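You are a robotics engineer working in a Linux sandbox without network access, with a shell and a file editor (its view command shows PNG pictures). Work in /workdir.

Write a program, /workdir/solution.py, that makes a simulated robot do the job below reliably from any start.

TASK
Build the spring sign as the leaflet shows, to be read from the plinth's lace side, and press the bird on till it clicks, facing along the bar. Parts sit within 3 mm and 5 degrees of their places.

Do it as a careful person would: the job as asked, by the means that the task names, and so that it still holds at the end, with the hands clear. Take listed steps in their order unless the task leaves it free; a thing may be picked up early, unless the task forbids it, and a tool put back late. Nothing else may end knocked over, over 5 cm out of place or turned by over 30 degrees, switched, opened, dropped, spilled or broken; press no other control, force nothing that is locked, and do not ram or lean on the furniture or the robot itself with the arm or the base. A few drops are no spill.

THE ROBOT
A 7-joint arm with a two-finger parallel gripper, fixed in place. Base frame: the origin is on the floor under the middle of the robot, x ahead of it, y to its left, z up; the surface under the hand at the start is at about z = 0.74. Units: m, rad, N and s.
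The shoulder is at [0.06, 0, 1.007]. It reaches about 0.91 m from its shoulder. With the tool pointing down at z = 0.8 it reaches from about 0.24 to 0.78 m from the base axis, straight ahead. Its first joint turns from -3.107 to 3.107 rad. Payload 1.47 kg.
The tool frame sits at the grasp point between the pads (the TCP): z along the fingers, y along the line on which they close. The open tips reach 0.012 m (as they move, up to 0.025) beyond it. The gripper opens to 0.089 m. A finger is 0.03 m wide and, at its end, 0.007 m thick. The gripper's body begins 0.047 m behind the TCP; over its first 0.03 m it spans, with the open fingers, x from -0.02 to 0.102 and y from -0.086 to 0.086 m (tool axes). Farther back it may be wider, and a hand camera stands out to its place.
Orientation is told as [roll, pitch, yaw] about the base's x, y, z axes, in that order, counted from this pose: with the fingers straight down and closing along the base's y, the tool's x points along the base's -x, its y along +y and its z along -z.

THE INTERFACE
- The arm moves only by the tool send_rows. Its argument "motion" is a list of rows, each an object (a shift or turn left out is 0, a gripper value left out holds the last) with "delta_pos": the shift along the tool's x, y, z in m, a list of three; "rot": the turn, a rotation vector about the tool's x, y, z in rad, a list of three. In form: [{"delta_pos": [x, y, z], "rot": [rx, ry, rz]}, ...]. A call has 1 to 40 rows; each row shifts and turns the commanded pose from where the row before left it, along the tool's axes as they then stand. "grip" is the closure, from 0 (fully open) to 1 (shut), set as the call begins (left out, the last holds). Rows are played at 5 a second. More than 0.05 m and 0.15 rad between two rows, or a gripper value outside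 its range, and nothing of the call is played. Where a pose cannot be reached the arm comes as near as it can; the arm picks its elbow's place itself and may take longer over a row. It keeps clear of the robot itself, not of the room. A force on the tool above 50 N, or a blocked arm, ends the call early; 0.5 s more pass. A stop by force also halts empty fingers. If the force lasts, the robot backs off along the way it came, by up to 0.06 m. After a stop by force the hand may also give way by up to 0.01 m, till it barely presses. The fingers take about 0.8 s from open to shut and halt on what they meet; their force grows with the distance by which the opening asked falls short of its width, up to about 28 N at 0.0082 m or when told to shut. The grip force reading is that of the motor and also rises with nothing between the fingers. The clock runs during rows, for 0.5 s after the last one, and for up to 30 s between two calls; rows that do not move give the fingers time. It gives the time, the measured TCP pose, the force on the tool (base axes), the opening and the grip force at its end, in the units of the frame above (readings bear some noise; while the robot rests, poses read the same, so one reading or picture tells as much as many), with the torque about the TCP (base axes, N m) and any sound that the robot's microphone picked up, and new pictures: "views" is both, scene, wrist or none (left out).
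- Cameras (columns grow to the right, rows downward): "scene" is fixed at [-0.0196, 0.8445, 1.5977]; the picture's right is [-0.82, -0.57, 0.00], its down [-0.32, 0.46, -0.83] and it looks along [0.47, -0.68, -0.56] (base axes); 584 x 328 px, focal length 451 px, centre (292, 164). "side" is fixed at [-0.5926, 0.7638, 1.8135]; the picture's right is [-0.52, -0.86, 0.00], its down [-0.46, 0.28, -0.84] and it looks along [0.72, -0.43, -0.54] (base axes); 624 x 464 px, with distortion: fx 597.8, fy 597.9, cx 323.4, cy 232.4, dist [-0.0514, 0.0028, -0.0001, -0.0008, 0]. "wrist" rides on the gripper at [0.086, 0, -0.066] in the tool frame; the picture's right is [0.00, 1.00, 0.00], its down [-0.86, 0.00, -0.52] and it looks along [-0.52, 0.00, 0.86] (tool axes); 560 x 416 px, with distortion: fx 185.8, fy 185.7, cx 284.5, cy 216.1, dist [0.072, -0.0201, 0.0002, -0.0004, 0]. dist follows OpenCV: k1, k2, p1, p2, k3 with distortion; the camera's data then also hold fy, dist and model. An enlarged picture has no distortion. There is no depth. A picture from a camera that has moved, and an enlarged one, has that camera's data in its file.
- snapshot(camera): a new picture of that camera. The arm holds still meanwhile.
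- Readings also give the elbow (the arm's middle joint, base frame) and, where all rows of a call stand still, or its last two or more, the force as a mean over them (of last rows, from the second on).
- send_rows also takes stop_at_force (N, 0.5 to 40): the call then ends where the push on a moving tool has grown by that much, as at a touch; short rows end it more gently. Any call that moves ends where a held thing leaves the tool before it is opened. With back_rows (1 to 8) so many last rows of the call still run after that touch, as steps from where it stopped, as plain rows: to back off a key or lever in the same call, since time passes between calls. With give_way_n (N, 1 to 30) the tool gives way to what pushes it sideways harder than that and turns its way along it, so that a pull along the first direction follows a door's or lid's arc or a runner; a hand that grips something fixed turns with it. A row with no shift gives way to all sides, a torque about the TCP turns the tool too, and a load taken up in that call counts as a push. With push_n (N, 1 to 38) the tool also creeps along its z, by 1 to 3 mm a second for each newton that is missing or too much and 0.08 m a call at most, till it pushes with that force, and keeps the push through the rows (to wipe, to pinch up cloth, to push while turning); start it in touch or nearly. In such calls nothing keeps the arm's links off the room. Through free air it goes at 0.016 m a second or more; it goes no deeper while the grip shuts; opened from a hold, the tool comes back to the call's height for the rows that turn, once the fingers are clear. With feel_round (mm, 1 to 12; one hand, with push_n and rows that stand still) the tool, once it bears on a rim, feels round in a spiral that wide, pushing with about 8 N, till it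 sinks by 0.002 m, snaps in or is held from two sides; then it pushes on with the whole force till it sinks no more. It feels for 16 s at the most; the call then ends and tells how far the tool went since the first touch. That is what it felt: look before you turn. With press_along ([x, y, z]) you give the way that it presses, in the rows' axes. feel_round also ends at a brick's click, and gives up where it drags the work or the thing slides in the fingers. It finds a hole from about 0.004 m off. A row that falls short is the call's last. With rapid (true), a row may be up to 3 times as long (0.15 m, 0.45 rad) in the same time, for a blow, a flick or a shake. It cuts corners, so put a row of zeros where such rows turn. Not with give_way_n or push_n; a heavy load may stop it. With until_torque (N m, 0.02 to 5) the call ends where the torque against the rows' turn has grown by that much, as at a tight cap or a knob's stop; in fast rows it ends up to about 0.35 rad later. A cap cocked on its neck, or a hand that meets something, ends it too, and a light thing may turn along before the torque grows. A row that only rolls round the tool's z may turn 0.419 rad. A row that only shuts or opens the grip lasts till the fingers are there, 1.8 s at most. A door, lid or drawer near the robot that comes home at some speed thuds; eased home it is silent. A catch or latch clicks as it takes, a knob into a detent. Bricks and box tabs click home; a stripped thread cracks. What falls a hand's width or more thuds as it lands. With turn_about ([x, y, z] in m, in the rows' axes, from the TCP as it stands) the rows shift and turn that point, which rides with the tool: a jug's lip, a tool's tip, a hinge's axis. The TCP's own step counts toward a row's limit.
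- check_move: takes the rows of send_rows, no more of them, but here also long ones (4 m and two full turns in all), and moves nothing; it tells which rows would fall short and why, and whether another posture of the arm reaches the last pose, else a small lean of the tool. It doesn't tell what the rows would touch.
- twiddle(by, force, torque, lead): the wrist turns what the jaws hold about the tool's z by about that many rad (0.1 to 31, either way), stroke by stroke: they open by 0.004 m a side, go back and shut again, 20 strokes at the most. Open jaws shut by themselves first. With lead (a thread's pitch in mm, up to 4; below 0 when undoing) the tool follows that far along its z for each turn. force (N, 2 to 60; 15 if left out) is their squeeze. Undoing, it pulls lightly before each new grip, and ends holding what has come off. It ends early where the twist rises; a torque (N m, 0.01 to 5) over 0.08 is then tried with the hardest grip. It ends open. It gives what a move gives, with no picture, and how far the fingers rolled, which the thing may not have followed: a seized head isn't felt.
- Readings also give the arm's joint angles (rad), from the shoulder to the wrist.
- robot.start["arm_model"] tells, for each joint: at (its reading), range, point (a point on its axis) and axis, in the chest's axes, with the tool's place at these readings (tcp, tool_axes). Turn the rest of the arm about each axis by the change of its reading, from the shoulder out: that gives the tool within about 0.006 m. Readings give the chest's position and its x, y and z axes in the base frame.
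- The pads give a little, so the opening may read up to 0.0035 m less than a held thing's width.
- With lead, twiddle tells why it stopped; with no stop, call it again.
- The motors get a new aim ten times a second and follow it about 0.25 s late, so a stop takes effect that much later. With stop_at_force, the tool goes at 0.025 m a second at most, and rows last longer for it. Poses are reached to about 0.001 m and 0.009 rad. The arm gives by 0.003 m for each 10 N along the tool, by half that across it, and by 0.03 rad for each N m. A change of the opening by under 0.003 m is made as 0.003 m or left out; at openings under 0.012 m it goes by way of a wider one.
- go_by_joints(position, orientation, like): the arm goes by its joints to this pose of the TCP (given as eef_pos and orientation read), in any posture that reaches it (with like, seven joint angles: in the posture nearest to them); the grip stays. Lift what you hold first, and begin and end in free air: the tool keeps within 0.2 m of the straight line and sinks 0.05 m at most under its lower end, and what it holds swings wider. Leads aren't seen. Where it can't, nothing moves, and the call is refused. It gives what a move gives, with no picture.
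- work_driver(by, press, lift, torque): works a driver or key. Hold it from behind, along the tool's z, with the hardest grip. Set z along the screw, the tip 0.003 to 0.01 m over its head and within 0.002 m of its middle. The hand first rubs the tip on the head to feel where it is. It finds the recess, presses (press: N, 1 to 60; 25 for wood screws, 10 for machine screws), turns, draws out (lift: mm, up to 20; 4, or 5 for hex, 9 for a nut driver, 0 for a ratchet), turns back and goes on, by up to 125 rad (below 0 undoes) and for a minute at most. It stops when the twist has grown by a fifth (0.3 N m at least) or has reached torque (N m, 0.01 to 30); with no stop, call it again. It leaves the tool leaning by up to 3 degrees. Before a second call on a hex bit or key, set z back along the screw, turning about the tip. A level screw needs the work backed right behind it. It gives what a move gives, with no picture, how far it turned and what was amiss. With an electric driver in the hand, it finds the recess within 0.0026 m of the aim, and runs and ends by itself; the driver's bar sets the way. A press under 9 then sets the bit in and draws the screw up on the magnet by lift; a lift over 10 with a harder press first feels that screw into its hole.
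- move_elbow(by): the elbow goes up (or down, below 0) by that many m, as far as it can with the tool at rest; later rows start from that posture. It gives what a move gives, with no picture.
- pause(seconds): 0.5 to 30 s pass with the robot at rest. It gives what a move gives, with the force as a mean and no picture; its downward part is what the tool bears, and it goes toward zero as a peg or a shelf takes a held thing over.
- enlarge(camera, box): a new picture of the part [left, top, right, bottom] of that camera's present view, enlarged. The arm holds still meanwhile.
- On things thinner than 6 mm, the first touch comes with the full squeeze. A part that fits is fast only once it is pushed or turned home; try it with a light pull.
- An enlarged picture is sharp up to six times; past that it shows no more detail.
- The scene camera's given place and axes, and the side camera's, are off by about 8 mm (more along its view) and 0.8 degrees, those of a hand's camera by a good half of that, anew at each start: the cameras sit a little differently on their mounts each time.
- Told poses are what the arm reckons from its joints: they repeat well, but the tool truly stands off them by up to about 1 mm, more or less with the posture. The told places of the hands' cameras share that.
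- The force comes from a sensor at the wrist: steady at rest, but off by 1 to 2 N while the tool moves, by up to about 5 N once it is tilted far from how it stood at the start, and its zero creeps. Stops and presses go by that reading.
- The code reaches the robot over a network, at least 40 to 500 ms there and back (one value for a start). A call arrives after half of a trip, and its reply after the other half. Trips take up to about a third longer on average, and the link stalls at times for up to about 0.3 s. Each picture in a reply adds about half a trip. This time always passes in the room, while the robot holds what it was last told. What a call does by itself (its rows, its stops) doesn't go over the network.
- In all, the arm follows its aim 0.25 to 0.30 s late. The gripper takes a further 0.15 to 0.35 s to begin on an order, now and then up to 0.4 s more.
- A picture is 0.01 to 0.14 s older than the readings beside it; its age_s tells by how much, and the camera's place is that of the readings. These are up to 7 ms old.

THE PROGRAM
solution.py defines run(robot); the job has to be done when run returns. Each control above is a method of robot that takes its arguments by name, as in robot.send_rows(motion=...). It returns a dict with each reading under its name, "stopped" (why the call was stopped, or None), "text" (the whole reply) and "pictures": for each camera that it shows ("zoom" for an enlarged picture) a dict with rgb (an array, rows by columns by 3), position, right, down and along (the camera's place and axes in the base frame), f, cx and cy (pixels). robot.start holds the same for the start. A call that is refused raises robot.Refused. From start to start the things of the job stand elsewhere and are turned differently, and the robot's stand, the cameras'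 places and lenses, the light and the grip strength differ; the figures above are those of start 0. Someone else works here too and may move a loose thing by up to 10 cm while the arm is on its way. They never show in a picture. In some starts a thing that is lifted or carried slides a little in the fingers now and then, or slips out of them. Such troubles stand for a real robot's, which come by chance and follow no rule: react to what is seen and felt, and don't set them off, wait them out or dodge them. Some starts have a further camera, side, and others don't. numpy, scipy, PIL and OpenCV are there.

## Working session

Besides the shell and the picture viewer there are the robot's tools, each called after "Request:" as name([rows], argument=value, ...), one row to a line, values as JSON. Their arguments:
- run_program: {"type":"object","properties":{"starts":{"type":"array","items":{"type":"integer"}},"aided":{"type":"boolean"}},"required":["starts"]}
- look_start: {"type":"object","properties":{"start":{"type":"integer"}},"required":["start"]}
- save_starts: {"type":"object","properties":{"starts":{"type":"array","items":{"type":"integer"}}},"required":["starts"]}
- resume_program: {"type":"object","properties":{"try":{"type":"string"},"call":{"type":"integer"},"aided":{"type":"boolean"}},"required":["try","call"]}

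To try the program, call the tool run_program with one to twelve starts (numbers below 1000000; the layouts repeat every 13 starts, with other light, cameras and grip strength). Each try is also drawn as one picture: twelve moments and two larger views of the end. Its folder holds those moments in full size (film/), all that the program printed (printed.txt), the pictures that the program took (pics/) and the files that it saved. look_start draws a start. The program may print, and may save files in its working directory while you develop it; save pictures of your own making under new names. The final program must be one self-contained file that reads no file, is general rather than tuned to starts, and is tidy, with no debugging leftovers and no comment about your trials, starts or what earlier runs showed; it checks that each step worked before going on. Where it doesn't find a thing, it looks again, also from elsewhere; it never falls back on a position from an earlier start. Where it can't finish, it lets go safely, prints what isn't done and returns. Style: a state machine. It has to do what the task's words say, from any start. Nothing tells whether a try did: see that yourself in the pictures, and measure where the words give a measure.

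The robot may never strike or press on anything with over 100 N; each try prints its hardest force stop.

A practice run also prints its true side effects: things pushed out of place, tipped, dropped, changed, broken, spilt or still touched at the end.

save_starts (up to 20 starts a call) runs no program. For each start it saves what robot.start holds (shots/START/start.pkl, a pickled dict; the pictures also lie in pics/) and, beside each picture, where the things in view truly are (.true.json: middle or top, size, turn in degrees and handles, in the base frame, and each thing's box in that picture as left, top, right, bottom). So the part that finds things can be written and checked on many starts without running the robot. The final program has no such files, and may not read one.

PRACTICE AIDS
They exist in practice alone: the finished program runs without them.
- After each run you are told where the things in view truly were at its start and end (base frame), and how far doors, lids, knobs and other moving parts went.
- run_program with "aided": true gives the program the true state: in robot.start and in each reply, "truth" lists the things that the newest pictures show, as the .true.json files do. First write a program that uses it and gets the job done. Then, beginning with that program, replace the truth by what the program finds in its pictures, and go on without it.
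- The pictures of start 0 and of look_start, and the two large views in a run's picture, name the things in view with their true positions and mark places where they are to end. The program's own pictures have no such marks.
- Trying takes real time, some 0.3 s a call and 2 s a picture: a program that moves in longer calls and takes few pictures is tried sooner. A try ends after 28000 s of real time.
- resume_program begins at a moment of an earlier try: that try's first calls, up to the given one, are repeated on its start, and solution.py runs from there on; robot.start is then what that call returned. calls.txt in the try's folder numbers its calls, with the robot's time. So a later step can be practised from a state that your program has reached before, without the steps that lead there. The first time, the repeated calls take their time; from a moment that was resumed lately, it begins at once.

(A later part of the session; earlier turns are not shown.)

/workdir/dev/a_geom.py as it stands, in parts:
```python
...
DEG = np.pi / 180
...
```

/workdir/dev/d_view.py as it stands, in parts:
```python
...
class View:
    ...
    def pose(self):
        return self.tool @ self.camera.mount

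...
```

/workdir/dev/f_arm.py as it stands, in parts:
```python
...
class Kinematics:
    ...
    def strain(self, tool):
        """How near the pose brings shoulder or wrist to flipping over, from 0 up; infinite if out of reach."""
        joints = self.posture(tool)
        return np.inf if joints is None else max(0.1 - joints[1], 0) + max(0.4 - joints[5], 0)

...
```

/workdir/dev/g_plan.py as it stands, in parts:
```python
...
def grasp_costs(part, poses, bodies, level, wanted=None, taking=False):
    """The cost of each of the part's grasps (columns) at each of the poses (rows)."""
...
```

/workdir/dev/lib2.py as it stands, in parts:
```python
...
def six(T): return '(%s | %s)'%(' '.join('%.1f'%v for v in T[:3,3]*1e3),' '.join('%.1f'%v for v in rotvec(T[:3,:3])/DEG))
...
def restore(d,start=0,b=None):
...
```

```bash
cd /workdir && ./nt 043 85 'drag|located|planned|wiped' | cut -c1-120 | head -70
```

```text
  3 c574 drag bird: (859.5 -179.6 783.6 | -125.4 36.3 -49.4) [-99. -99.   0.]
    wiped [ 850.  -186.8  782.7] F [-2.3  3.9  5.7]
    wiped [ 834.9 -204.4  781.4] F [-3.2  0.   2.7]
    wiped [ 822.3 -216.2  774.4] F [-2.9 -0.1 -0.9]
    wiped [ 810.2 -228.6  763.6] F [-2.9 -0.4 -0.7]
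  8 c583 dragged bird: (-50.0 -47.1 -17.9 | 0 0 0) [-2.9 -0.4 -0.7] 
 12 c589 located bird: lead 0.50 (847.8 -191.4 739.6 | 0 -0.1 -44.0) #1 #2
 15 c589 planned bird: none
 21 c589 drag bird: (837.7 -191.6 806.4 | -108.7 106.9 -33.6) [-35.4 -35.4   0. ]
    wiped [ 826.3 -203.4  797.8] F [-1.1  0.9  0.6]
    wiped [ 814.3 -215.2  789.4] F [-0.8  0.9  0.6]
 26 c597 dragged bird: (-24.0 -22.8 -14.6 | 0 0 0) [-0.8  0.9  0.6] 
 29 c603 located bird: lead 0.65 (847.9 -191.3 739.6 | 0 0 -43.4) #3 #4
 31 c603 planned bird: none
 37 c603 drag bird: (841.9 -206.9 805.9 | -127.2 50.7 -38.4) [-48.3  12.9   0. ]
    wiped [ 825.6 -202.5  796.7] F [-2.3  0.  -0.5]
    wiped [ 809.5 -198.1  785.6] F [-2.3 -0.3 -0.5]
 41 c610 dragged bird: (-33.4 11.1 -18.2 | 0 0 0) [-2.3 -0.3 -0.5] 
 45 c616 located bird: lead 0.68 (847.7 -191.2 739.6 | 0.1 0 -45.7) #5 #6
 47 c616 planned bird: none
 53 c616 drag bird: (837.6 -190.5 806.4 | 108.4 107.1 33.5) [-45.  -77.9   0. ]
    wiped [ 827.9 -207.2  799.5] F [-0.9  0.4  2.1]
    wiped [ 819.3 -222.3  796.8] F [-1.3  0.3  2.8]
    wiped [ 810.4 -237.4  791.5] F [-0.9  0.9  0.6]
 58 c624 dragged bird: (-27.7 -45.5 -12.6 | 0 0 0) [-0.9  0.9  0.6] 
 62 c630 located bird: lead 0.63 (841.7 -196.7 752.5 | 95.1 -32.1 -27.4) #7 #8
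 64 c630 planned bird: none
 70 c630 drag bird: (825.2 -209.3 786.2 | 143.3 71.0 18.0) [-63.6 -63.6   0. ]
    wiped [ 812.  -221.5  781.8] F [0.4 0.8 0.8]
    wiped [ 799.9 -233.9  777.4] F [0.3 0.9 1.1]
    wiped [ 787.3 -246.   773. ] F [0.2 0.9 1.1]
 75 c638 dragged bird: (-38.9 -38.2 -12.9 | 0 0 0) [0.2 0.9 1.1] 
 79 c644 located bird: lead 0.67 (841.7 -196.6 752.5 | 95.1 -32.2 -27.4) #9 #10
 81 c644 planned bird: none
 88 c644 drag bird: (822.5 -228.5 784.9 | -130.6 44.1 -41.2) [-43.3  25.    0. ]
    wiped [ 810.  -219.4  778.3] F [0.2 0.7 4.2]
    wiped [ 794.  -211.6  773.9] F [-1.2 -0.2  2.4]
    wiped [ 778.8 -202.7  769.4] F [-1.6  0.4  0.4]
 93 c652 dragged bird: (-44.3 25.6 -10.0 | 0 0 0) [-1.6  0.4  0.4] 
 97 c658 located bird: lead 0.66 (839.1 -196.2 752.5 | 94.9 -33.0 -28.1) #11 #12
 99 c658 planned bird: none
106 c658 drag bird: (822.6 -208.4 786.2 | 144.0 69.8 18.2) [-63.6 -63.6   0. ]
    wiped [ 809.7 -221.5  781.1] F [0.2 1.1 0.7]
    wiped [ 797.2 -234.1  777.7] F [0.4 1.1 1. ]
    wiped [ 784.6 -247.4  771.8] F [0.4 1.1 0.8]
111 c666 dragged bird: (-39.0 -39.5 -14.4 | 0 0 0) [0.4 1.1 0.8] 
115 c672 located bird: lead 0.72 (838.9 -196.3 752.5 | 94.9 -32.8 -28.0) #13 #14
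117 c672 planned bird: none
124 c672 drag bird: (819.4 -228.2 784.8 | -130.2 45.0 -40.9) [-43.3  25.    0. ]
    wiped [ 807.6 -219.4  778.1] F [-0.3  0.2  3.7]
    wiped [ 791.  -211.6  774. ] F [-1.   0.1  2.2]
    wiped [ 775.4 -202.1  769.3] F [-2.8  0.1  0.5]
130 c680 dragged bird: (-44.8 25.7 -9.9 | 0 0 0) [-2.8  0.1  0.5] 
134 c686 located bird: lead 0.65 (836.5 -196.0 752.5 | 94.8 -33.0 -28.2) #15 #16
136 c686 planned bird: none
143 c686 drag bird: (820.0 -208.1 786.2 | 144.1 69.7 18.2) [-45.  -77.9   0. ]
    wiped [ 809.8 -224.   781.6] F [0.3 1.  0.8]
    wiped [ 800.3 -239.2  776. ] F [0.5 0.9 0.6]
149 c693 dragged bird: (-19.9 -31.9 -10.0 | 0 0 0) [0.5 0.9 0.6] 
154 c699 located bird: lead 0.66 (836.3 -195.8 752.5 | 94.9 -32.8 -27.9) #17 #18
156 c699 planned bird: none
163 c699 drag bird: (817.8 -215.2 786.2 | 107.0 120.9 21.7) [-6.5 24.1  0. ]
    wiped [ 815.  -204.9  783.1] F [-0.6 -0.5  3.4]
    wiped [ 811.8 -192.2  780.9] F [-1.2 -0.2  3.1]
170 c706 dragged bird: (-6.8 23.6 -3.3 | 0 0 0) [-1.2 -0.2  3.1] 
173 c712 located bird: lead 0.67 (837.1 -195.4 752.5 | 93.9 -36.7 -31.3) #19 #20
175 c712 planned bird: none
```

```bash
cd /workdir && grep -H "trouble.*\(left the tool\|between the fingers\)" runs/0[23]*/notes.txt runs/04*/notes.txt | sed 's/runs\///; s/\/notes.txt: *[0-9]* c[0-9]* trouble//; s/ | [-0-9. ]*)/)/g; s/stopped[^)]*left the tool/left/' | cut -c1-170 | head -50; grep -l "left the tool" runs/*/printed.txt | wc -l
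```

```text
021_start40 left post: CARRY injected: the held thing left the tool at (562.3 150.7 984.6) from (518.0 214.5 908.9) w 0.0
021_start41 S: CARRY injected: the held thing left the tool at (651.6 45.9 929.4) from (657.2 -208.0 855.1) w 0.0
021_start41 tulip: CARRY injected: the held thing left the tool at (632.0 49.6 927.8) from (495.3 151.7 853.6) w 0.0
021_start41 left post: CARRY injected: the held thing left the tool at (540.1 378.3 959.7) from (539.7 377.8 910.3) w 0.0
021_start41 right post: CARRY injected: the held thing left the tool at (592.9 285.4 1008.6) from (577.3 341.6 909.1) w 0.0
021_start42 bar: CARRY injected: the held thing left the tool at (754.4 28.0 874.6) from (756.1 28.3 821.4) w 0.0
021_start43 left post: CARRY injected: the held thing left the tool at (594.9 283.1 985.6) from (580.4 336.7 910.4) w 0.0
021_start44 tulip: CARRY injected: the held thing left the tool at (641.4 -18.2 927.5) from (389.9 63.8 852.8) w 0.0
021_start44 left post: CARRY injected: the held thing left the tool at (639.2 233.1 985.8) from (659.0 283.4 909.5) w 0.0
021_start45 S: CARRY injected: the held thing left the tool at (585.9 36.8 903.8) from (459.3 -360.2 854.0) w 0.0
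021_start46 right post: CARRY injected: the held thing left the tool at (671.5 -1.6 983.6) from (687.3 314.9 909.8) w 0.0
021_start47 S: CARRY left at (800.0 -242.2 941.9) from (847.9 -228.5 868.1) w 0.0
021_start47 P: GRIP left at (806.4 349.8 866.1) from (755.2 245.1 870.4) w 0.0
023_start47 P: GRIP left at (781.1 332.6 812.4) from (672.4 305.9 876.3) w 0.0
026_start40 right post: GRIP left at (440.5 22.1 808.7) from (444.9 45.3 882.5) w 0.0
028_start48 S: CARRY injected: the held thing left the tool at (613.4 122.7 928.4) from (696.6 -269.0 853.6) w 0.0
028_start48 left post: CARRY injected: the held thing left the tool at (688.6 205.4 985.2) from (702.1 212.6 910.2) w 0.0
028_start49 bar: CARRY injected: the held thing left the tool at (664.4 33.3 926.2) from (754.8 28.6 821.6) w 0.0
028_start50 left post: CARRY injected: the held thing left the tool at (603.1 91.3 961.7) from (783.2 244.3 911.4) w 0.0
028_start50 bar: CARRY injected: the held thing left the tool at (574.2 -40.2 947.5) from (725.5 -86.2 822.1) w 0.0
028_start50 bird: CARRY injected: the held thing left the tool at (594.0 -303.5 938.4) from (583.6 -357.5 829.8) w 0.0
028_start51 S: CARRY injected: the held thing left the tool at (584.4 14.7 928.5) from (515.4 -260.2 853.7) w 0.0
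028_start51 tulip: CARRY injected: the held thing left the tool at (641.1 -18.7 885.6) from (467.8 159.0 854.2) w 0.0
028_start52 left post: CARRY injected: the held thing left the tool at (653.4 312.7 959.9) from (652.9 312.9 909.6) w 0.0
028_start52 right post: CARRY injected: the held thing left the tool at (650.7 215.5 984.0) from (644.8 360.3 908.9) w 0.0
028_start53 tulip: GRIP left at (568.4 365.8 854.0) from (495.9 327.5 904.2) w 0.0
028_start53 right post: CARRY injected: the held thing left the tool at (523.0 266.1 985.0) from (522.7 266.3 910.1) w 0.0
028_start53 bar: CARRY injected: the held thing left the tool at (547.9 -33.3 945.6) from (746.1 -70.4 821.4) w 0.0
028_start53 bird: CARRY injected: the held thing left the tool at (426.9 -366.6 888.1) from (540.4 -425.6 812.4) w 0.0
028_start54 S: CARRY injected: the held thing left the tool at (650.2 159.6 929.0) from (656.5 -207.1 853.5) w 0.0
028_start54 bar: CARRY injected: the held thing left the tool at (747.8 92.6 847.7) from (750.9 92.6 822.2) w 0.0
028_start54 bird: CARRY injected: the held thing left the tool at (545.2 -120.3 875.4) from (592.3 -161.2 819.2) w 0.0
028_start55 left post: CARRY injected: the held thing left the tool at (656.8 285.7 984.2) from (686.4 360.4 909.5) w 0.0
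033_start57 G: CARRY left at (579.8 216.9 930.1) from (540.6 380.2 854.7) w 0.0
033_start57 G: CARRY left at (491.5 284.9 797.1) from (635.2 274.5 845.5) w 0.0
033_start58 N: CARRY left at (598.2 -248.5 928.9) from (580.0 -309.5 853.2) w 0.0
033_start58 bar: CARRY left at (702.6 65.9 924.8) from (703.0 65.7 821.1) w 0.0
033_start58 bird: CARRY left at (550.8 -76.6 942.6) from (504.4 -118.9 827.9) w 0.0
033_start58 bird: GRIP left at (587.7 -138.5 806.2) from (551.4 -117.5 873.1) w 9.0
033_start58 bird: CARRY left at (582.9 -137.0 894.8) from (585.6 -134.5 817.6) w 22.6
033_start58 bird: CARRY left at (483.4 -120.9 825.0) from (482.7 -163.1 817.7) w 10.1
033_start59 S: CARRY left at (600.8 -239.8 930.3) from (596.4 -404.3 854.3) w 0.0
033_start59 bird: CARRY left at (598.9 -309.3 808.9) from (602.8 -305.4 817.6) w 16.8
033_start62 bird: CARRY left at (463.8 -175.6 887.1) from (443.4 -96.5 813.8) w 11.3
033_start63 P: CARRY left at (505.2 53.2 929.4) from (469.2 67.7 854.6) w 0.0
039_start70 left post: CARRY left at (474.3 364.1 912.6) from (474.7 363.4 821.9) w 0.0
040_start89 bird: CARRY left at (578.2 -360.6 813.1) from (589.2 -356.8 819.7) w 0.0
34
```

```bash
cd /workdir && cat > dev/t52.py <<'E'
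exec(open('/workdir/dev/lib2.py').read())
for run,st,call in(('040',85,573),('043',85,589),('043',85,630)):
    S=pickle.load(open(f'/workdir/runs/{run}_start{st}/states.pkl','rb'))
    k=min((c for c in S if c>=call));name,d=S[k];b=restore(d,st);part=b.part;t=time.time()
    print(st,k,six(part.pose))
    for nm,bodies in (('all',b.bodies(part)),('no leaflet',b.bodies(part,b.leaflet)),('no sign',[b.leaflet.body]),('none',[])):
        c=grasp_costs(part,[part.pose],bodies,b.level,taking=True)[0]
        print('  ',nm,[('%.1f w%d t%d s%.2f'%(c[i],part.grasps[i].width*1e3,np.arccos(-(part.pose@part.grasps[i].tool)[2,2])/DEG,b.arm.kinematics.strain(part.pose@part.grasps[i].tool))) for i in np.argsort(c)[:8:2] if np.isfinite(c[i])])
E
python3 dev/t52.py
```

```text
85 573 (856.6 -183.0 752.5 | -96.0 27.8 -23.8)
   all []
   no leaflet []
   no sign []
   none ['1.3 w44 t49 s0.26', '1.3 w44 t54 s0.36', '1.4 w44 t39 s0.02', '1.5 w44 t34 s0.00']
85 589 (847.8 -191.4 739.6 | 0.0 -0.1 -44.0)
   all []
   no leaflet []
   no sign ['2.1 w12 t40 s0.00', '2.4 w12 t30 s0.00']
   none ['0.4 w12 t40 s0.00', '0.6 w12 t30 s0.00']
85 630 (841.7 -196.7 752.5 | 95.1 -32.1 -27.4)
   all []
   no leaflet []
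   no sign ['1.1 w44 t35 s0.00', '1.1 w44 t40 s0.12', '1.2 w44 t30 s0.00', '1.2 w44 t45 s0.24']
   none ['1.1 w44 t35 s0.00', '1.1 w44 t40 s0.12', '1.2 w44 t45 s0.24', '1.2 w44 t30 s0.00']
```

```bash
cd /workdir && cat mkfinal.py && python3 mkfinal.py && wc solution.py && awk 'length>120' solution.py | wc -l && grep -n "note(\|pickle\|open(\|truth\|import " solution.py && python3 -m pyflakes solution.py 2>&1 | head; md5sum solution.py; cp solution.py final_v2.py; diff final_v1.py solution.py | grep -c '^[<>]'; sed -n 1,30p solution.py
```

```text
import glob,re,ast
src=''.join(open(f).read() for f in sorted(glob.glob('/workdir/dev/[a-h]_*.py')))
src=''.join(l for l in src.splitlines(True) if not re.match(r'\s*note\(.*\)\s*$',l))
def sub(a,b):
    global src
    assert src.count(a)==1,a
    src=src.replace(a,b)
sub("    def run(self, state=State.SURVEY):\n","    def run(self):\n        state = State.SURVEY\n")
sub('''        self.stopped, self.told = reply.get("stopped") or "", reply.get("text", "")
        heard = [line for line in self.told.splitlines() if line.startswith("heard")]''','''        self.stopped = reply.get("stopped") or ""
        heard = [line for line in reply.get("text", "").splitlines() if line.startswith("heard")]''')
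ast.parse(src);assert 'note(' not in src
open('/workdir/solution.py','w').write(src)
print(len(src.splitlines()),'lines')
2265 lines
  2265  14380 113904 solution.py
0
8:from contextlib import suppress
9:from copy import copy
10:from enum import Enum
11:from functools import cached_property, lru_cache
12:from itertools import product
14:import cv2
15:import numpy as np
16:from scipy.spatial.transform import Rotation
python3.13: No module named pyflakes
c6585f99df8c2c67ee9340fdaca860fd  solution.py
112
"""Builds the spring sign: letters, posts, bar and bird, guided by the wrist camera.

Every thing is known by its shape.  The camera's mount is measured on the plinth,
each part is found afresh just before it is taken, and it is measured again in the
fingers over its place.  Parts that lie, or stand too far off, are first set down
nearer and upright.  SignBuilder, at the end of the file, is the state machine.
"""
from contextlib import suppress
from copy import copy
from enum import Enum
from functools import cached_property, lru_cache
from itertools import product

import cv2
import numpy as np
from scipy.spatial.transform import Rotation

MM = 0.001
DEG = np.pi / 180
X_AXIS, Y_AXIS, UP = np.eye(3)


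# ---------------------------------------------------------------- geometry

def unit(v):
    v = np.asarray(v, float)
    return v / (np.linalg.norm(v, axis=-1, keepdims=True) + 1e-12)


def rot(v):
```

Request:
run_program(starts=[100,101,102,103,104,105,106,107,108,109,110,111])

```text
start 100: the program ran to its end; ended at 745 s after 426 calls; force stops 0; side effects: none; picture: runs/044_start100/film.png
truly, at the start (base frame, m): pink letter middle [0.696, -0.269, 0.782], turned -128.0 degrees; yellow letter middle [0.451, 0.385, 0.782], turned 77.0 degrees; teal letter middle [0.58, -0.182, 0.782], turned 88.0 degrees; wooden tulip middle [0.353, 0.199, 0.783], turned 132.0 degrees; purple letter middle [0.626, -0.347, 0.782], turned -82.0 degrees; blue letter middle [0.568, 0.285, 0.782], turned -56.0 degrees; sign post middle [0.702, 0.262, 0.806], turned -89.0 degrees; sign post middle [0.702, 0.212, 0.806], turned -89.0 degrees; hello bar middle [0.716, -0.028, 0.762], turned -75.0 degrees; wooden bird middle [0.468, -0.321, 0.749], turned 66.0 degrees; sign plinth middle [0.637, 0.005, 0.756], turned -79.0 degrees; post holder middle [0.702, 0.237, 0.752], turned -89.0 degrees
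truly, at the end (base frame, m): pink letter middle [0.613, 0.124, 0.798], turned -79.0 degrees; yellow letter middle [0.622, 0.076, 0.798], turned -79.0 degrees; teal letter middle [0.632, 0.03, 0.798], turned -79.0 degrees; wooden tulip middle [0.641, -0.018, 0.799], turned 101.0 degrees; purple letter middle [0.651, -0.065, 0.798], turned -79.0 degrees; blue letter middle [0.66, -0.112, 0.798], turned -79.0 degrees; sign post middle [0.667, -0.148, 0.816], turned -168.0 degrees; sign post middle [0.605, 0.16, 0.816], turned -113.0 degrees; hello bar middle [0.635, 0.006, 0.884], turned 101.0 degrees; wooden bird middle [0.635, 0.006, 0.92], turned -78.0 degrees; sign plinth middle [0.636, 0.006, 0.756], turned -79.0 degrees; post holder middle [0.702, 0.236, 0.752], turned -89.0 degrees
The sign is built.

start 101: the program ran to its end; ended at 812 s after 424 calls; force stops 0; side effects: none; picture: runs/044_start101/film.png
truly, at the start (base frame, m): pink letter middle [0.651, -0.282, 0.782], turned 79.0 degrees; yellow letter middle [0.599, 0.35, 0.782], turned -151.0 degrees; teal letter middle [0.661, -0.406, 0.782], turned 21.0 degrees; wooden tulip middle [0.445, 0.112, 0.783], turned 50.0 degrees; purple letter middle [0.45, -0.256, 0.782], turned -15.0 degrees; blue letter middle [0.543, 0.208, 0.782], turned -90.0 degrees; sign post middle [0.697, 0.304, 0.806], turned -78.0 degrees; sign post middle [0.707, 0.255, 0.806], turned -78.0 degrees; hello bar middle [0.755, 0.028, 0.762], turned -79.0 degrees; wooden bird middle [0.46, -0.098, 0.749], turned -96.0 degrees
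truly, at the end (base frame, m): pink letter middle [0.613, 0.122, 0.798], turned -79.0 degrees; yellow letter middle [0.622, 0.075, 0.798], turned -79.0 degrees; teal letter middle [0.631, 0.028, 0.798], turned -79.0 degrees; wooden tulip middle [0.64, -0.019, 0.799], turned -79.0 degrees; purple letter middle [0.648, -0.066, 0.798], turned -80.0 degrees; blue letter middle [0.658, -0.114, 0.798], turned -79.0 degrees; sign post middle [0.664, -0.15, 0.816], turned -155.0 degrees; sign post middle [0.606, 0.159, 0.816], turned -4.0 degrees; hello bar middle [0.635, 0.004, 0.884], turned -79.0 degrees; wooden bird middle [0.635, 0.004, 0.92], turned -79.0 degrees; sign plinth middle [0.635, 0.005, 0.756], turned -79.0 degrees
The sign is built.

start 102: the program ran to its end; ended at 785 s after 404 calls; force stops 0; side effects: none; picture: runs/044_start102/film.png
truly, at the start (base frame, m): pink letter middle [0.615, -0.313, 0.782], turned -73.0 degrees; yellow letter middle [0.469, 0.066, 0.782], turned -107.0 degrees; teal letter middle [0.576, -0.485, 0.782], turned -151.0 degrees; wooden tulip middle [0.481, 0.168, 0.783], turned -151.0 degrees; purple letter middle [0.465, -0.365, 0.782], turned 50.0 degrees; blue letter middle [0.605, 0.339, 0.782], turned 53.0 degrees; sign post middle [0.786, 0.244, 0.806], turned -44.0 degrees; sign post middle [0.822, 0.209, 0.806], turned -44.0 degrees; hello bar middle [0.715, -0.086, 0.762], turned -87.0 degrees; wooden bird middle [0.617, -0.421, 0.749], turned -51.0 degrees; sign plinth middle [0.637, -0.066, 0.756], turned -79.0 degrees
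truly, at the end (base frame, m): pink letter middle [0.613, 0.051, 0.798], turned -79.0 degrees; yellow letter middle [0.623, 0.004, 0.798], turned -79.0 degrees; teal letter middle [0.632, -0.043, 0.798], turned -79.0 degrees; wooden tulip middle [0.641, -0.091, 0.799], turned 101.0 degrees; purple letter middle [0.65, -0.138, 0.798], turned -79.0 degrees; blue letter middle [0.659, -0.185, 0.798], turned -79.0 degrees; sign post middle [0.606, 0.087, 0.816], turned -120.0 degrees; sign post middle [0.666, -0.221, 0.816], turned -135.0 degrees; hello bar middle [0.636, -0.067, 0.884], turned 101.0 degrees; wooden bird middle [0.636, -0.066, 0.92], turned -78.0 degrees; sign plinth middle [0.636, -0.067, 0.756], turned -79.0 degrees
The sign is built.

start 103: the program ran to its end; ended at 757 s after 419 calls; force stops 0; side effects: none; picture: runs/044_start103/film.png
truly, at the start (base frame, m): pink letter middle [0.516, -0.262, 0.782], turned -110.0 degrees; yellow letter middle [0.654, 0.429, 0.782], turned 43.0 degrees; teal letter middle [0.599, -0.376, 0.782], turned 53.0 degrees; wooden tulip middle [0.468, 0.159, 0.783], turned -81.0 degrees; purple letter middle [0.587, -0.197, 0.782], turned 75.0 degrees; blue letter middle [0.426, 0.365, 0.782], turned -175.0 degrees; sign post middle [0.57, 0.348, 0.806], turned -67.0 degrees; sign post middle [0.589, 0.302, 0.806], turned -67.0 degrees; hello bar middle [0.694, 0.019, 0.762], turned -77.0 degrees; wooden bird middle [0.746, -0.341, 0.749], turned 20.0 degrees; sign plinth middle [0.637, 0.005, 0.756], turned -79.0 degrees
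truly, at the end (base frame, m): pink letter middle [0.614, 0.122, 0.798], turned -79.0 degrees; yellow letter middle [0.623, 0.075, 0.798], turned -79.0 degrees; teal letter middle [0.632, 0.028, 0.798], turned -79.0 degrees; wooden tulip middle [0.641, -0.019, 0.799], turned -79.0 degrees; purple letter middle [0.649, -0.067, 0.798], turned -79.0 degrees; blue letter middle [0.658, -0.113, 0.798], turned -79.0 degrees; sign post middle [0.665, -0.15, 0.816], turned -80.0 degrees; sign post middle [0.607, 0.158, 0.816], turned -80.0 degrees; hello bar middle [0.637, 0.004, 0.884], turned -79.0 degrees; wooden bird middle [0.637, 0.004, 0.92], turned -79.0 degrees; sign plinth middle [0.636, 0.004, 0.756], turned -79.0 degrees
The sign is built.

start 104: the program ran to its end; ended at 818 s after 416 calls; force stops 0; side effects: none; picture: runs/044_start104/film.png
truly, at the start (base frame, m): pink letter middle [0.819, -0.216, 0.782], turned 98.0 degrees; yellow letter middle [0.482, 0.239, 0.782], turned 58.0 degrees; teal letter middle [0.64, -0.251, 0.782], turned -117.0 degrees; wooden tulip middle [0.376, 0.057, 0.783], turned -104.0 degrees; purple letter middle [0.603, -0.372, 0.782], turned -102.0 degrees; blue letter middle [0.553, 0.27, 0.782], turned 149.0 degrees; sign post middle [0.647, 0.361, 0.806], turned -83.0 degrees; sign post middle [0.653, 0.312, 0.806], turned -83.0 degrees; hello bar middle [0.707, 0.036, 0.762], turned -83.0 degrees; wooden bird middle [0.748, -0.291, 0.749], turned -129.0 degrees; post holder middle [0.65, 0.337, 0.752], turned -83.0 degrees
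truly, at the end (base frame, m): pink letter middle [0.614, 0.122, 0.798], turned -79.0 degrees; yellow letter middle [0.624, 0.075, 0.798], turned -79.0 degrees; teal letter middle [0.633, 0.027, 0.798], turned -79.0 degrees; wooden tulip middle [0.642, -0.02, 0.799], turned 101.0 degrees; purple letter middle [0.651, -0.067, 0.798], turned -79.0 degrees; blue letter middle [0.66, -0.113, 0.798], turned -79.0 degrees; sign post middle [0.667, -0.15, 0.816], turned -153.0 degrees; sign post middle [0.607, 0.158, 0.816], turned 113.0 degrees; hello bar middle [0.637, 0.004, 0.884], turned 101.0 degrees; wooden bird middle [0.636, 0.005, 0.92], turned -79.0 degrees; sign plinth middle [0.637, 0.004, 0.756], turned -79.0 degrees
The sign is built.

start 105: the program ran to its end; ended at 777 s after 438 calls; force stops 0; side effects: none; picture: runs/044_start105/film.png
truly, at the start (base frame, m): pink letter middle [0.506, -0.208, 0.782], turned -110.0 degrees; yellow letter middle [0.424, 0.042, 0.782], turned -44.0 degrees; teal letter middle [0.608, -0.35, 0.782], turned 102.0 degrees; wooden tulip middle [0.568, 0.366, 0.783], turned 129.0 degrees; purple letter middle [0.721, -0.316, 0.782], turned -111.0 degrees; blue letter middle [0.551, 0.139, 0.782], turned 9.0 degrees; sign post middle [0.523, 0.265, 0.806], turned -96.0 degrees; sign post middle [0.518, 0.216, 0.806], turned -96.0 degrees; hello bar middle [0.747, -0.071, 0.762], turned -85.0 degrees; wooden bird middle [0.529, -0.416, 0.749], turned 50.0 degrees; sign plinth middle [0.637, -0.066, 0.756], turned -79.0 degrees; post holder middle [0.521, 0.241, 0.752], turned -96.0 degrees
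truly, at the end (base frame, m): pink letter middle [0.613, 0.052, 0.798], turned -79.0 degrees; yellow letter middle [0.623, 0.004, 0.798], turned -79.0 degrees; teal letter middle [0.632, -0.043, 0.798], turned -79.0 degrees; wooden tulip middle [0.642, -0.09, 0.799], turned -79.0 degrees; purple letter middle [0.651, -0.137, 0.798], turned -79.0 degrees; blue letter middle [0.66, -0.184, 0.798], turned -79.0 degrees; sign post middle [0.667, -0.22, 0.816], turned -80.0 degrees; sign post middle [0.606, 0.088, 0.816], turned 100.0 degrees; hello bar middle [0.637, -0.066, 0.884], turned 101.0 degrees; wooden bird middle [0.637, -0.066, 0.92], turned -79.0 degrees; sign plinth middle [0.636, -0.066, 0.756], turned -79.0 degrees; post holder middle [0.521, 0.241, 0.752], turned -96.0 degrees
The sign is built.

start 106: the program ran to its end; ended at 946 s after 525 calls; force stops 0; side effects: none; picture: runs/044_start106/film.png
truly, at the start (base frame, m): pink letter middle [0.657, -0.207, 0.782], turned 3.0 degrees; yellow letter middle [0.558, 0.254, 0.782], turned -121.0 degrees; teal letter middle [0.543, -0.078, 0.782], turned 56.0 degrees; wooden tulip middle [0.495, 0.151, 0.783], turned 170.0 degrees; purple letter middle [0.809, -0.27, 0.782], turned -5.0 degrees; blue letter middle [0.451, 0.189, 0.782], turned 66.0 degrees; sign post middle [0.541, 0.377, 0.806], turned -44.0 degrees; sign post middle [0.577, 0.342, 0.806], turned -44.0 degrees; hello bar middle [0.73, 0.09, 0.762], turned -79.0 degrees; wooden bird middle [0.578, -0.155, 0.749], turned 67.0 degrees; post holder middle [0.559, 0.359, 0.752], turned -44.0 degrees; sign plinth middle [0.673, 0.04, 0.756], turned -79.0 degrees
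truly, at the end (base frame, m): pink letter middle [0.65, 0.158, 0.798], turned -79.0 degrees; yellow letter middle [0.659, 0.11, 0.798], turned -79.0 degrees; teal letter middle [0.668, 0.063, 0.798], turned -79.0 degrees; wooden tulip middle [0.678, 0.016, 0.799], turned -79.0 degrees; purple letter middle [0.687, -0.031, 0.798], turned -79.0 degrees; blue letter middle [0.696, -0.078, 0.798], turned -79.0 degrees; sign post middle [0.642, 0.194, 0.816], turned -80.0 degrees; sign post middle [0.703, -0.114, 0.816], turned 123.0 degrees; hello bar middle [0.672, 0.04, 0.884], turned 101.0 degrees; wooden bird middle [0.672, 0.04, 0.92], turned -79.0 degrees; sign plinth middle [0.673, 0.04, 0.756], turned -79.0 degrees
Trouble while trying to bring the part over where it is to go: stopped in row 10: the held thing left the tool
Trouble while trying to take the part and lift it: stopped in row 6: the held thing left the tool
The sign is built.

start 107: the program ran to its end; ended at 736 s after 373 calls; force stops 0; side effects: none; picture: runs/044_start107/film.png
truly, at the start (base frame, m): pink letter middle [0.58, -0.269, 0.782], turned 137.0 degrees; yellow letter middle [0.502, 0.19, 0.782], turned 10.0 degrees; teal letter middle [0.721, -0.254, 0.782], turned 50.0 degrees; wooden tulip middle [0.642, 0.306, 0.783], turned -149.0 degrees; purple letter middle [0.636, -0.334, 0.782], turned -55.0 degrees; blue letter middle [0.466, 0.137, 0.782], turned 150.0 degrees; sign post middle [0.688, 0.361, 0.806], turned -52.0 degrees; sign post middle [0.719, 0.322, 0.806], turned -52.0 degrees; hello bar middle [0.755, 0.028, 0.762], turned -79.0 degrees; wooden bird middle [0.446, -0.183, 0.749], turned -165.0 degrees; sign plinth middle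 [0.637, 0.005, 0.756], turned -79.0 degrees
truly, at the end (base frame, m): pink letter middle [0.612, 0.122, 0.798], turned -79.0 degrees; yellow letter middle [0.621, 0.075, 0.798], turned -79.0 degrees; teal letter middle [0.631, 0.028, 0.798], turned -79.0 degrees; wooden tulip middle [0.64, -0.019, 0.799], turned -79.0 degrees; purple letter middle [0.649, -0.066, 0.798], turned -79.0 degrees; blue letter middle [0.659, -0.113, 0.798], turned -79.0 degrees; sign post middle [0.604, 0.159, 0.816], turned -139.0 degrees; sign post middle [0.665, -0.149, 0.816], turned -169.0 degrees; hello bar middle [0.635, 0.005, 0.884], turned 101.0 degrees; wooden bird middle [0.634, 0.005, 0.92], turned -79.0 degrees; sign plinth middle [0.635, 0.005, 0.756], turned -79.0 degrees
The sign is built.

start 108: the program ran to its end; ended at 911 s after 468 calls; force stops 0; side effects: none; picture: runs/044_start108/film.png
truly, at the start (base frame, m): pink letter middle [0.757, -0.272, 0.782], turned -124.0 degrees; yellow letter middle [0.473, 0.268, 0.782], turned 143.0 degrees; teal letter middle [0.55, -0.367, 0.782], turned 177.0 degrees; wooden tulip middle [0.446, 0.331, 0.783], turned 84.0 degrees; purple letter middle [0.607, -0.231, 0.782], turned 127.0 degrees; blue letter middle [0.485, 0.404, 0.782], turned 144.0 degrees; sign post middle [0.6, 0.382, 0.806], turned -114.0 degrees; sign post middle [0.58, 0.336, 0.806], turned -114.0 degrees; hello bar middle [0.701, 0.109, 0.762], turned -73.0 degrees; wooden bird middle [0.864, -0.159, 0.749], turned -78.0 degrees; sign plinth middle [0.637, 0.075, 0.756], turned -79.0 degrees
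truly, at the end (base frame, m): pink letter middle [0.612, 0.192, 0.798], turned -79.0 degrees; yellow letter middle [0.621, 0.145, 0.798], turned -80.0 degrees; teal letter middle [0.629, 0.098, 0.798], turned -79.0 degrees; wooden tulip middle [0.638, 0.051, 0.799], turned 101.0 degrees; purple letter middle [0.646, 0.003, 0.798], turned -80.0 degrees; blue letter middle [0.655, -0.044, 0.798], turned -80.0 degrees; sign post middle [0.662, -0.08, 0.816], turned 102.0 degrees; sign post middle [0.605, 0.229, 0.816], turned -79.0 degrees; hello bar middle [0.634, 0.074, 0.884], turned 101.0 degrees; wooden bird middle [0.634, 0.075, 0.92], turned -79.0 degrees; sign plinth middle [0.633, 0.074, 0.756], turned -79.0 degrees
The sign is built.

start 109: the program ran to its end; ended at 839 s after 500 calls; force stops 0; side effects: none; picture: runs/044_start109/film.png
truly, at the start (base frame, m): pink letter middle [0.553, -0.446, 0.782], turned -110.0 degrees; yellow letter middle [0.609, 0.403, 0.782], turned -80.0 degrees; teal letter middle [0.596, -0.363, 0.782], turned -23.0 degrees; wooden tulip middle [0.39, 0.064, 0.783], turned 149.0 degrees; purple letter middle [0.719, -0.25, 0.782], turned 101.0 degrees; blue letter middle [0.811, 0.329, 0.782], turned -153.0 degrees; sign post middle [0.66, 0.282, 0.806], turned -57.0 degrees; sign post middle [0.687, 0.24, 0.806], turned -57.0 degrees; hello bar middle [0.715, -0.007, 0.762], turned -87.0 degrees; wooden bird middle [0.418, -0.189, 0.749], turned -158.0 degrees
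truly, at the end (base frame, m): pink letter middle [0.614, 0.122, 0.798], turned -79.0 degrees; yellow letter middle [0.624, 0.075, 0.798], turned -79.0 degrees; teal letter middle [0.633, 0.028, 0.798], turned -79.0 degrees; wooden tulip middle [0.642, -0.019, 0.799], turned -79.0 degrees; purple letter middle [0.651, -0.066, 0.798], turned -79.0 degrees; blue letter middle [0.661, -0.113, 0.798], turned -79.0 degrees; sign post middle [0.607, 0.159, 0.816], turned 101.0 degrees; sign post middle [0.667, -0.149, 0.816], turned 101.0 degrees; hello bar middle [0.637, 0.005, 0.884], turned 101.0 degrees; wooden bird middle [0.637, 0.005, 0.92], turned -79.0 degrees; sign plinth middle [0.637, 0.005, 0.756], turned -79.0 degrees; post holder middle [0.673, 0.261, 0.752], turned -57.0 degrees
Trouble while trying to bring the part over where it is to go: stopped in row 14: the held thing left the tool
The sign is built.

start 110: the program ran to its end; ended at 728 s after 390 calls; force stops 0; side effects: none; picture: runs/044_start110/film.png
truly, at the start (base frame, m): pink letter middle [0.803, -0.265, 0.782], turned -74.0 degrees; yellow letter middle [0.397, 0.264, 0.782], turned -98.0 degrees; teal letter middle [0.756, -0.169, 0.782], turned 152.0 degrees; wooden tulip middle [0.473, 0.181, 0.783], turned -97.0 degrees; purple letter middle [0.581, -0.308, 0.782], turned 117.0 degrees; blue letter middle [0.702, 0.274, 0.782], turned -140.0 degrees; sign post middle [0.622, 0.341, 0.806], turned -74.0 degrees; sign post middle [0.636, 0.293, 0.806], turned -74.0 degrees; hello bar middle [0.704, 0.066, 0.762], turned -65.0 degrees; wooden bird middle [0.512, -0.132, 0.749], turned 56.0 degrees; sign plinth middle [0.637, 0.005, 0.756], turned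 -79.0 degrees
truly, at the end (base frame, m): pink letter middle [0.614, 0.123, 0.798], turned -79.0 degrees; yellow letter middle [0.624, 0.076, 0.798], turned -79.0 degrees; teal letter middle [0.633, 0.028, 0.798], turned -79.0 degrees; wooden tulip middle [0.642, -0.018, 0.799], turned 101.0 degrees; purple letter middle [0.651, -0.066, 0.798], turned -80.0 degrees; blue letter middle [0.66, -0.113, 0.798], turned -79.0 degrees; sign post middle [0.667, -0.149, 0.816], turned -78.0 degrees; sign post middle [0.607, 0.159, 0.816], turned -79.0 degrees; hello bar middle [0.637, 0.005, 0.884], turned -79.0 degrees; wooden bird middle [0.637, 0.006, 0.92], turned -79.0 degrees; sign plinth middle [0.637, 0.005, 0.756], turned -79.0 degrees
The sign is built.

start 111: the program ran to its end; ended at 821 s after 448 calls; force stops 0; side effects: none; picture: runs/044_start111/film.png
truly, at the start (base frame, m): pink letter middle [0.597, -0.405, 0.782], turned -148.0 degrees; yellow letter middle [0.42, 0.15, 0.782], turned -131.0 degrees; teal letter middle [0.523, -0.121, 0.782], turned -20.0 degrees; wooden tulip middle [0.487, 0.278, 0.783], turned 31.0 degrees; purple letter middle [0.669, -0.257, 0.782], turned 23.0 degrees; blue letter middle [0.745, 0.4, 0.782], turned -85.0 degrees; sign post middle [0.651, 0.35, 0.806], turned -42.0 degrees; sign post middle [0.688, 0.316, 0.806], turned -42.0 degrees; hello bar middle [0.699, -0.01, 0.762], turned -79.0 degrees; wooden bird middle [0.8, -0.219, 0.749], turned -40.0 degrees; sign plinth middle [0.637, 0.005, 0.756], turned -79.0 degrees
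truly, at the end (base frame, m): pink letter middle [0.614, 0.122, 0.798], turned -79.0 degrees; yellow letter middle [0.623, 0.075, 0.798], turned -79.0 degrees; teal letter middle [0.632, 0.028, 0.798], turned -79.0 degrees; wooden tulip middle [0.641, -0.019, 0.799], turned 101.0 degrees; purple letter middle [0.649, -0.067, 0.798], turned -79.0 degrees; blue letter middle [0.658, -0.114, 0.798], turned -79.0 degrees; sign post middle [0.607, 0.158, 0.816], turned 27.0 degrees; sign post middle [0.665, -0.15, 0.816], turned 161.0 degrees; hello bar middle [0.637, 0.004, 0.884], turned -79.0 degrees; wooden bird middle [0.637, 0.005, 0.92], turned -79.0 degrees; sign plinth middle [0.636, 0.004, 0.756], turned -79.0 degrees
Trouble while trying to go over the part and see that it is still there: the bar isn't where it was
The sign is built.
```

```bash
cd /workdir && ls runs/044_start111 runs/044_start111/film | head -30; python3 - <<'E'
import glob,cv2,numpy as np
ims=[]
for s in range(100,112):
    f=sorted(glob.glob(f'runs/044_start{s}/film/*'))
    f=[x for x in f if x.split('/')[-1].startswith('11')][0]
    im=cv2.imread(f);h,w=im.shape[:2]
    im=cv2.resize(im[int(h*.2):int(h*.85),int(w*.15):int(w*.7)],(400,270),interpolation=cv2.INTER_CUBIC);cv2.putText(im,str(s),(5,20),0,.7,(0,255,255),2);ims.append(im)
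cv2.imwrite('v/a.jpg',np.vstack([np.hstack(ims[i:i+4]) for i in (0,4,8)]))
E
```

```text
runs/044_start111:
calls.txt
film
film.png
pics
printed.txt
solution.py

runs/044_start111/film:
00_0s.png
01_29s.png
02_89s.png
03_123s.png
04_160s.png
05_206s.png
06_263s.png
07_328s.png
08_410s.png
09_540s.png
10_676s.png
11_821s.png
```

View /workdir/v/a.jpg

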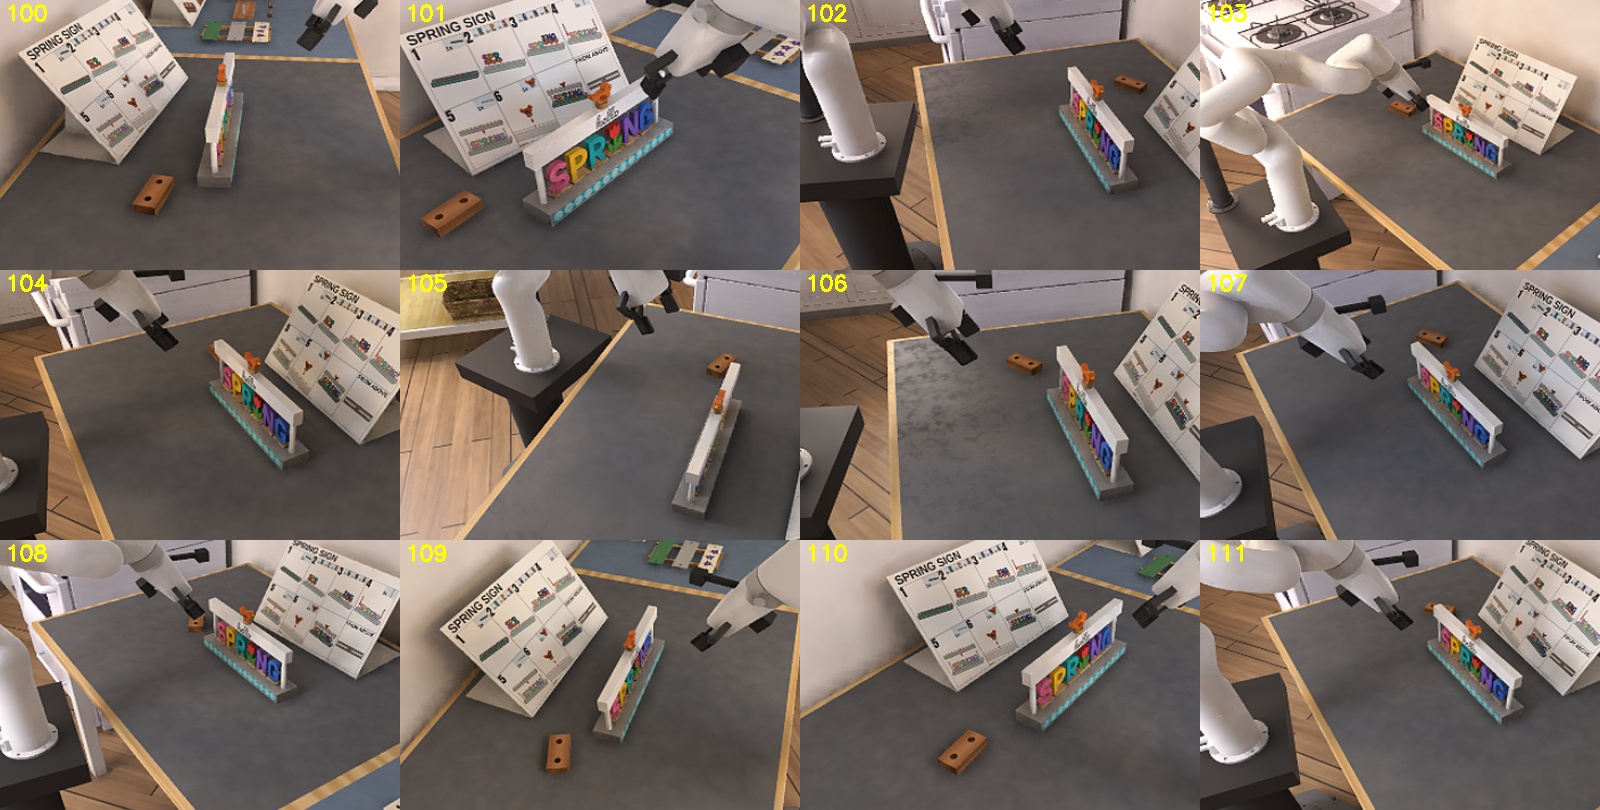

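View /workdir/runs/044_start111/film.png

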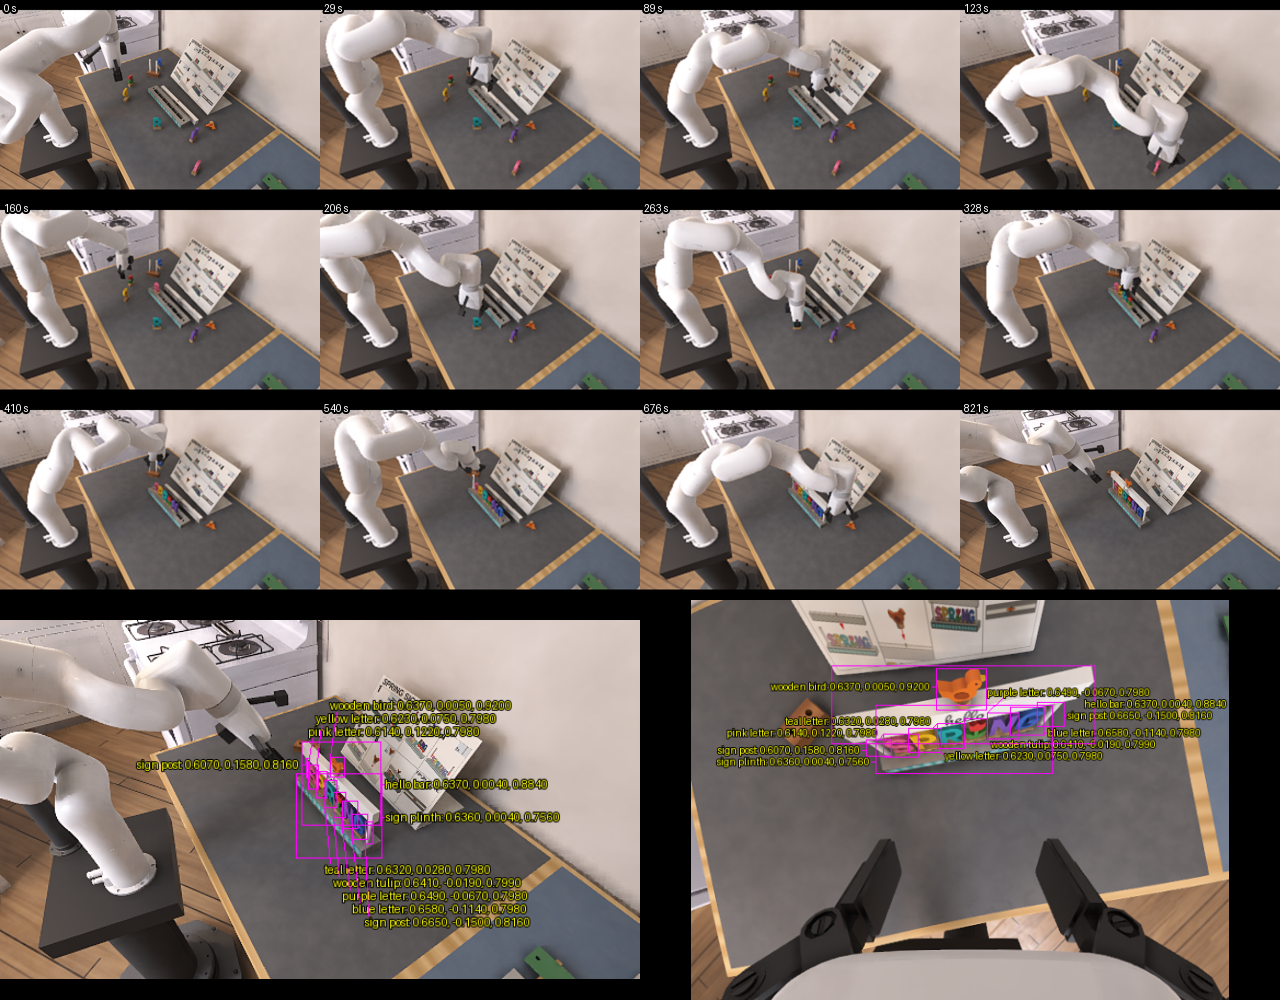

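```bash
cd /workdir && cat > dev/t53.py <<'E'
import numpy as np
# per start: S P R tulip N G post post bar bird plinth (x,y mm), as reported at the end
D={100:"613 124 622 76 632 30 641 -18 651 -65 660 -112 605 160 667 -148 635 6 635 6 636 6",
101:"613 122 622 75 631 28 640 -19 648 -66 658 -114 606 159 664 -150 635 4 635 4 635 5",
102:"613 51 623 4 632 -43 641 -91 650 -138 659 -185 606 87 666 -221 636 -67 636 -66 636 -67",
103:"614 122 623 75 632 28 641 -19 649 -67 658 -113 607 158 665 -150 637 4 637 4 636 4",
104:"614 122 624 75 633 27 642 -20 651 -67 660 -113 607 158 667 -150 637 4 636 5 637 4",
105:"613 52 623 4 632 -43 642 -90 651 -137 660 -184 606 88 667 -220 637 -66 637 -66 636 -66",
106:"650 158 659 110 668 63 678 16 687 -31 696 -78 642 194 703 -114 672 40 672 40 673 40",
107:"612 122 621 75 631 28 640 -19 649 -66 659 -113 604 159 665 -149 635 5 634 5 635 5",
108:"612 192 621 145 629 98 638 51 646 3 655 -44 605 229 662 -80 634 74 634 75 633 74",
109:"614 122 624 75 633 28 642 -19 651 -66 661 -113 607 159 667 -149 637 5 637 5 637 5",
110:"614 123 624 76 633 28 642 -18 651 -66 660 -113 607 159 667 -149 637 5 637 6 637 5",
111:"614 122 623 75 632 28 641 -19 649 -67 658 -114 607 158 665 -150 637 4 637 5 636 4"}
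along=np.array([-120,-72,-24,24,72,120,-157,157,0,0]);a=np.radians(-79)
for s,t in D.items():
    P=np.array(t.split(),float).reshape(-1,2)
    e=np.linalg.norm(P[:10]-P[10]-along[:,None]*[np.cos(a),np.sin(a)],axis=1);print(s,'worst %.1f mm'%e.max(),end='; ')
E
python3 dev/t53.py; echo; md5sum solution.py final_v2.py runs/044_start100/solution.py; grep -n "#" solution.py | grep -v "# ----" | cut -c1-160; grep -niE "\b(trial|tried|run [0-9]|start [0-9]|debug|todo)\b" solution.py | cut -c1-170
```

```text
100 worst 1.3 mm; 101 worst 1.3 mm; 102 worst 1.0 mm; 103 worst 1.2 mm; 104 worst 1.4 mm; 105 worst 1.5 mm; 106 worst 1.0 mm; 107 worst 1.1 mm; 108 worst 2.1 mm; 109 worst 1.1 mm; 110 worst 1.0 mm; 111 worst 1.4 mm; 
c6585f99df8c2c67ee9340fdaca860fd  solution.py
c6585f99df8c2c67ee9340fdaca860fd  final_v2.py
c6585f99df8c2c67ee9340fdaca860fd  runs/044_start100/solution.py
250:# A part's frame lies at the middle of its foot, x in the reading direction, z up.
339:# Hue from, hue to (degrees) and least saturation of each colour, after white balance.
343:# The same for pixels so bright that a channel is nearly full.
410:            elif colour == "pale":    # white, or a narrow stripe that is paler than what lies beside it
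576:        self.likenesses = likenesses    # turns that leave it looking the same
1099:CLEAR_MIDDLE, CLEAR_HALF = (0, -0.33), (1.3, 0.66)    # the wrist picture above the fingers, as slopes
1273:        self.stops = rests[1:] if shape is POST else rests    # the rests that it may be left in
1274:        self.details = details    # small features that need a picture of their own
1519:        if shape.hides(beneath[None], overhead)[0]:    # a face gives a better hold than an edge
1617:PATIENCE = 30    # so many fresh starts may go by before one more part is fitted
1651:            except Exception as trouble:    # whatever went wrong, the hand must end safe
561:        trial = fit(shape, pose, views, doubt, **more)
562:        if trial[1] > best[1] + 0.01:
563:            best = trial
657:                    trial = pose @ frame(thing.heart) @ nudge(sign * step * move) @ frame(-thing.heart)
658:                    score = likeness(thing, trial, windows)
660:                        best, pose = score, trial
761:    def wood(trial):
762:        X, seen = apply(trial, np.outer((39, 41, 43), UP) * MM), [0.3] * 3
764:            shown = view.within(view.project(X)) & ~view.hidden(X, [(BEAM, trial), *others])
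766:        return np.mean(seen) - (BAR.lowest(trial) < level - 5 * MM)
774:    The guess is tried too.  hope tells how likely the thing is at a point, from 0 to 1.
817:        trial = fit_from(thing.shape, guesses, views, doubt, reaches=(1.5, 1.2, 0.8, 0.6), pivot=pad, others=others)
818:        return trial if trial[1] > best[1] + margin else best
1528:def plan_drag(part, bodies, table, kinematics, tried):
1531:    It is drawn to where it can be grasped, or else toppled or drawn nearer, and not as was tried from here before.
1534:    failed = [shift for pose, shift in tried if apart(pose, part.pose)[0] < 15 * MM]
```

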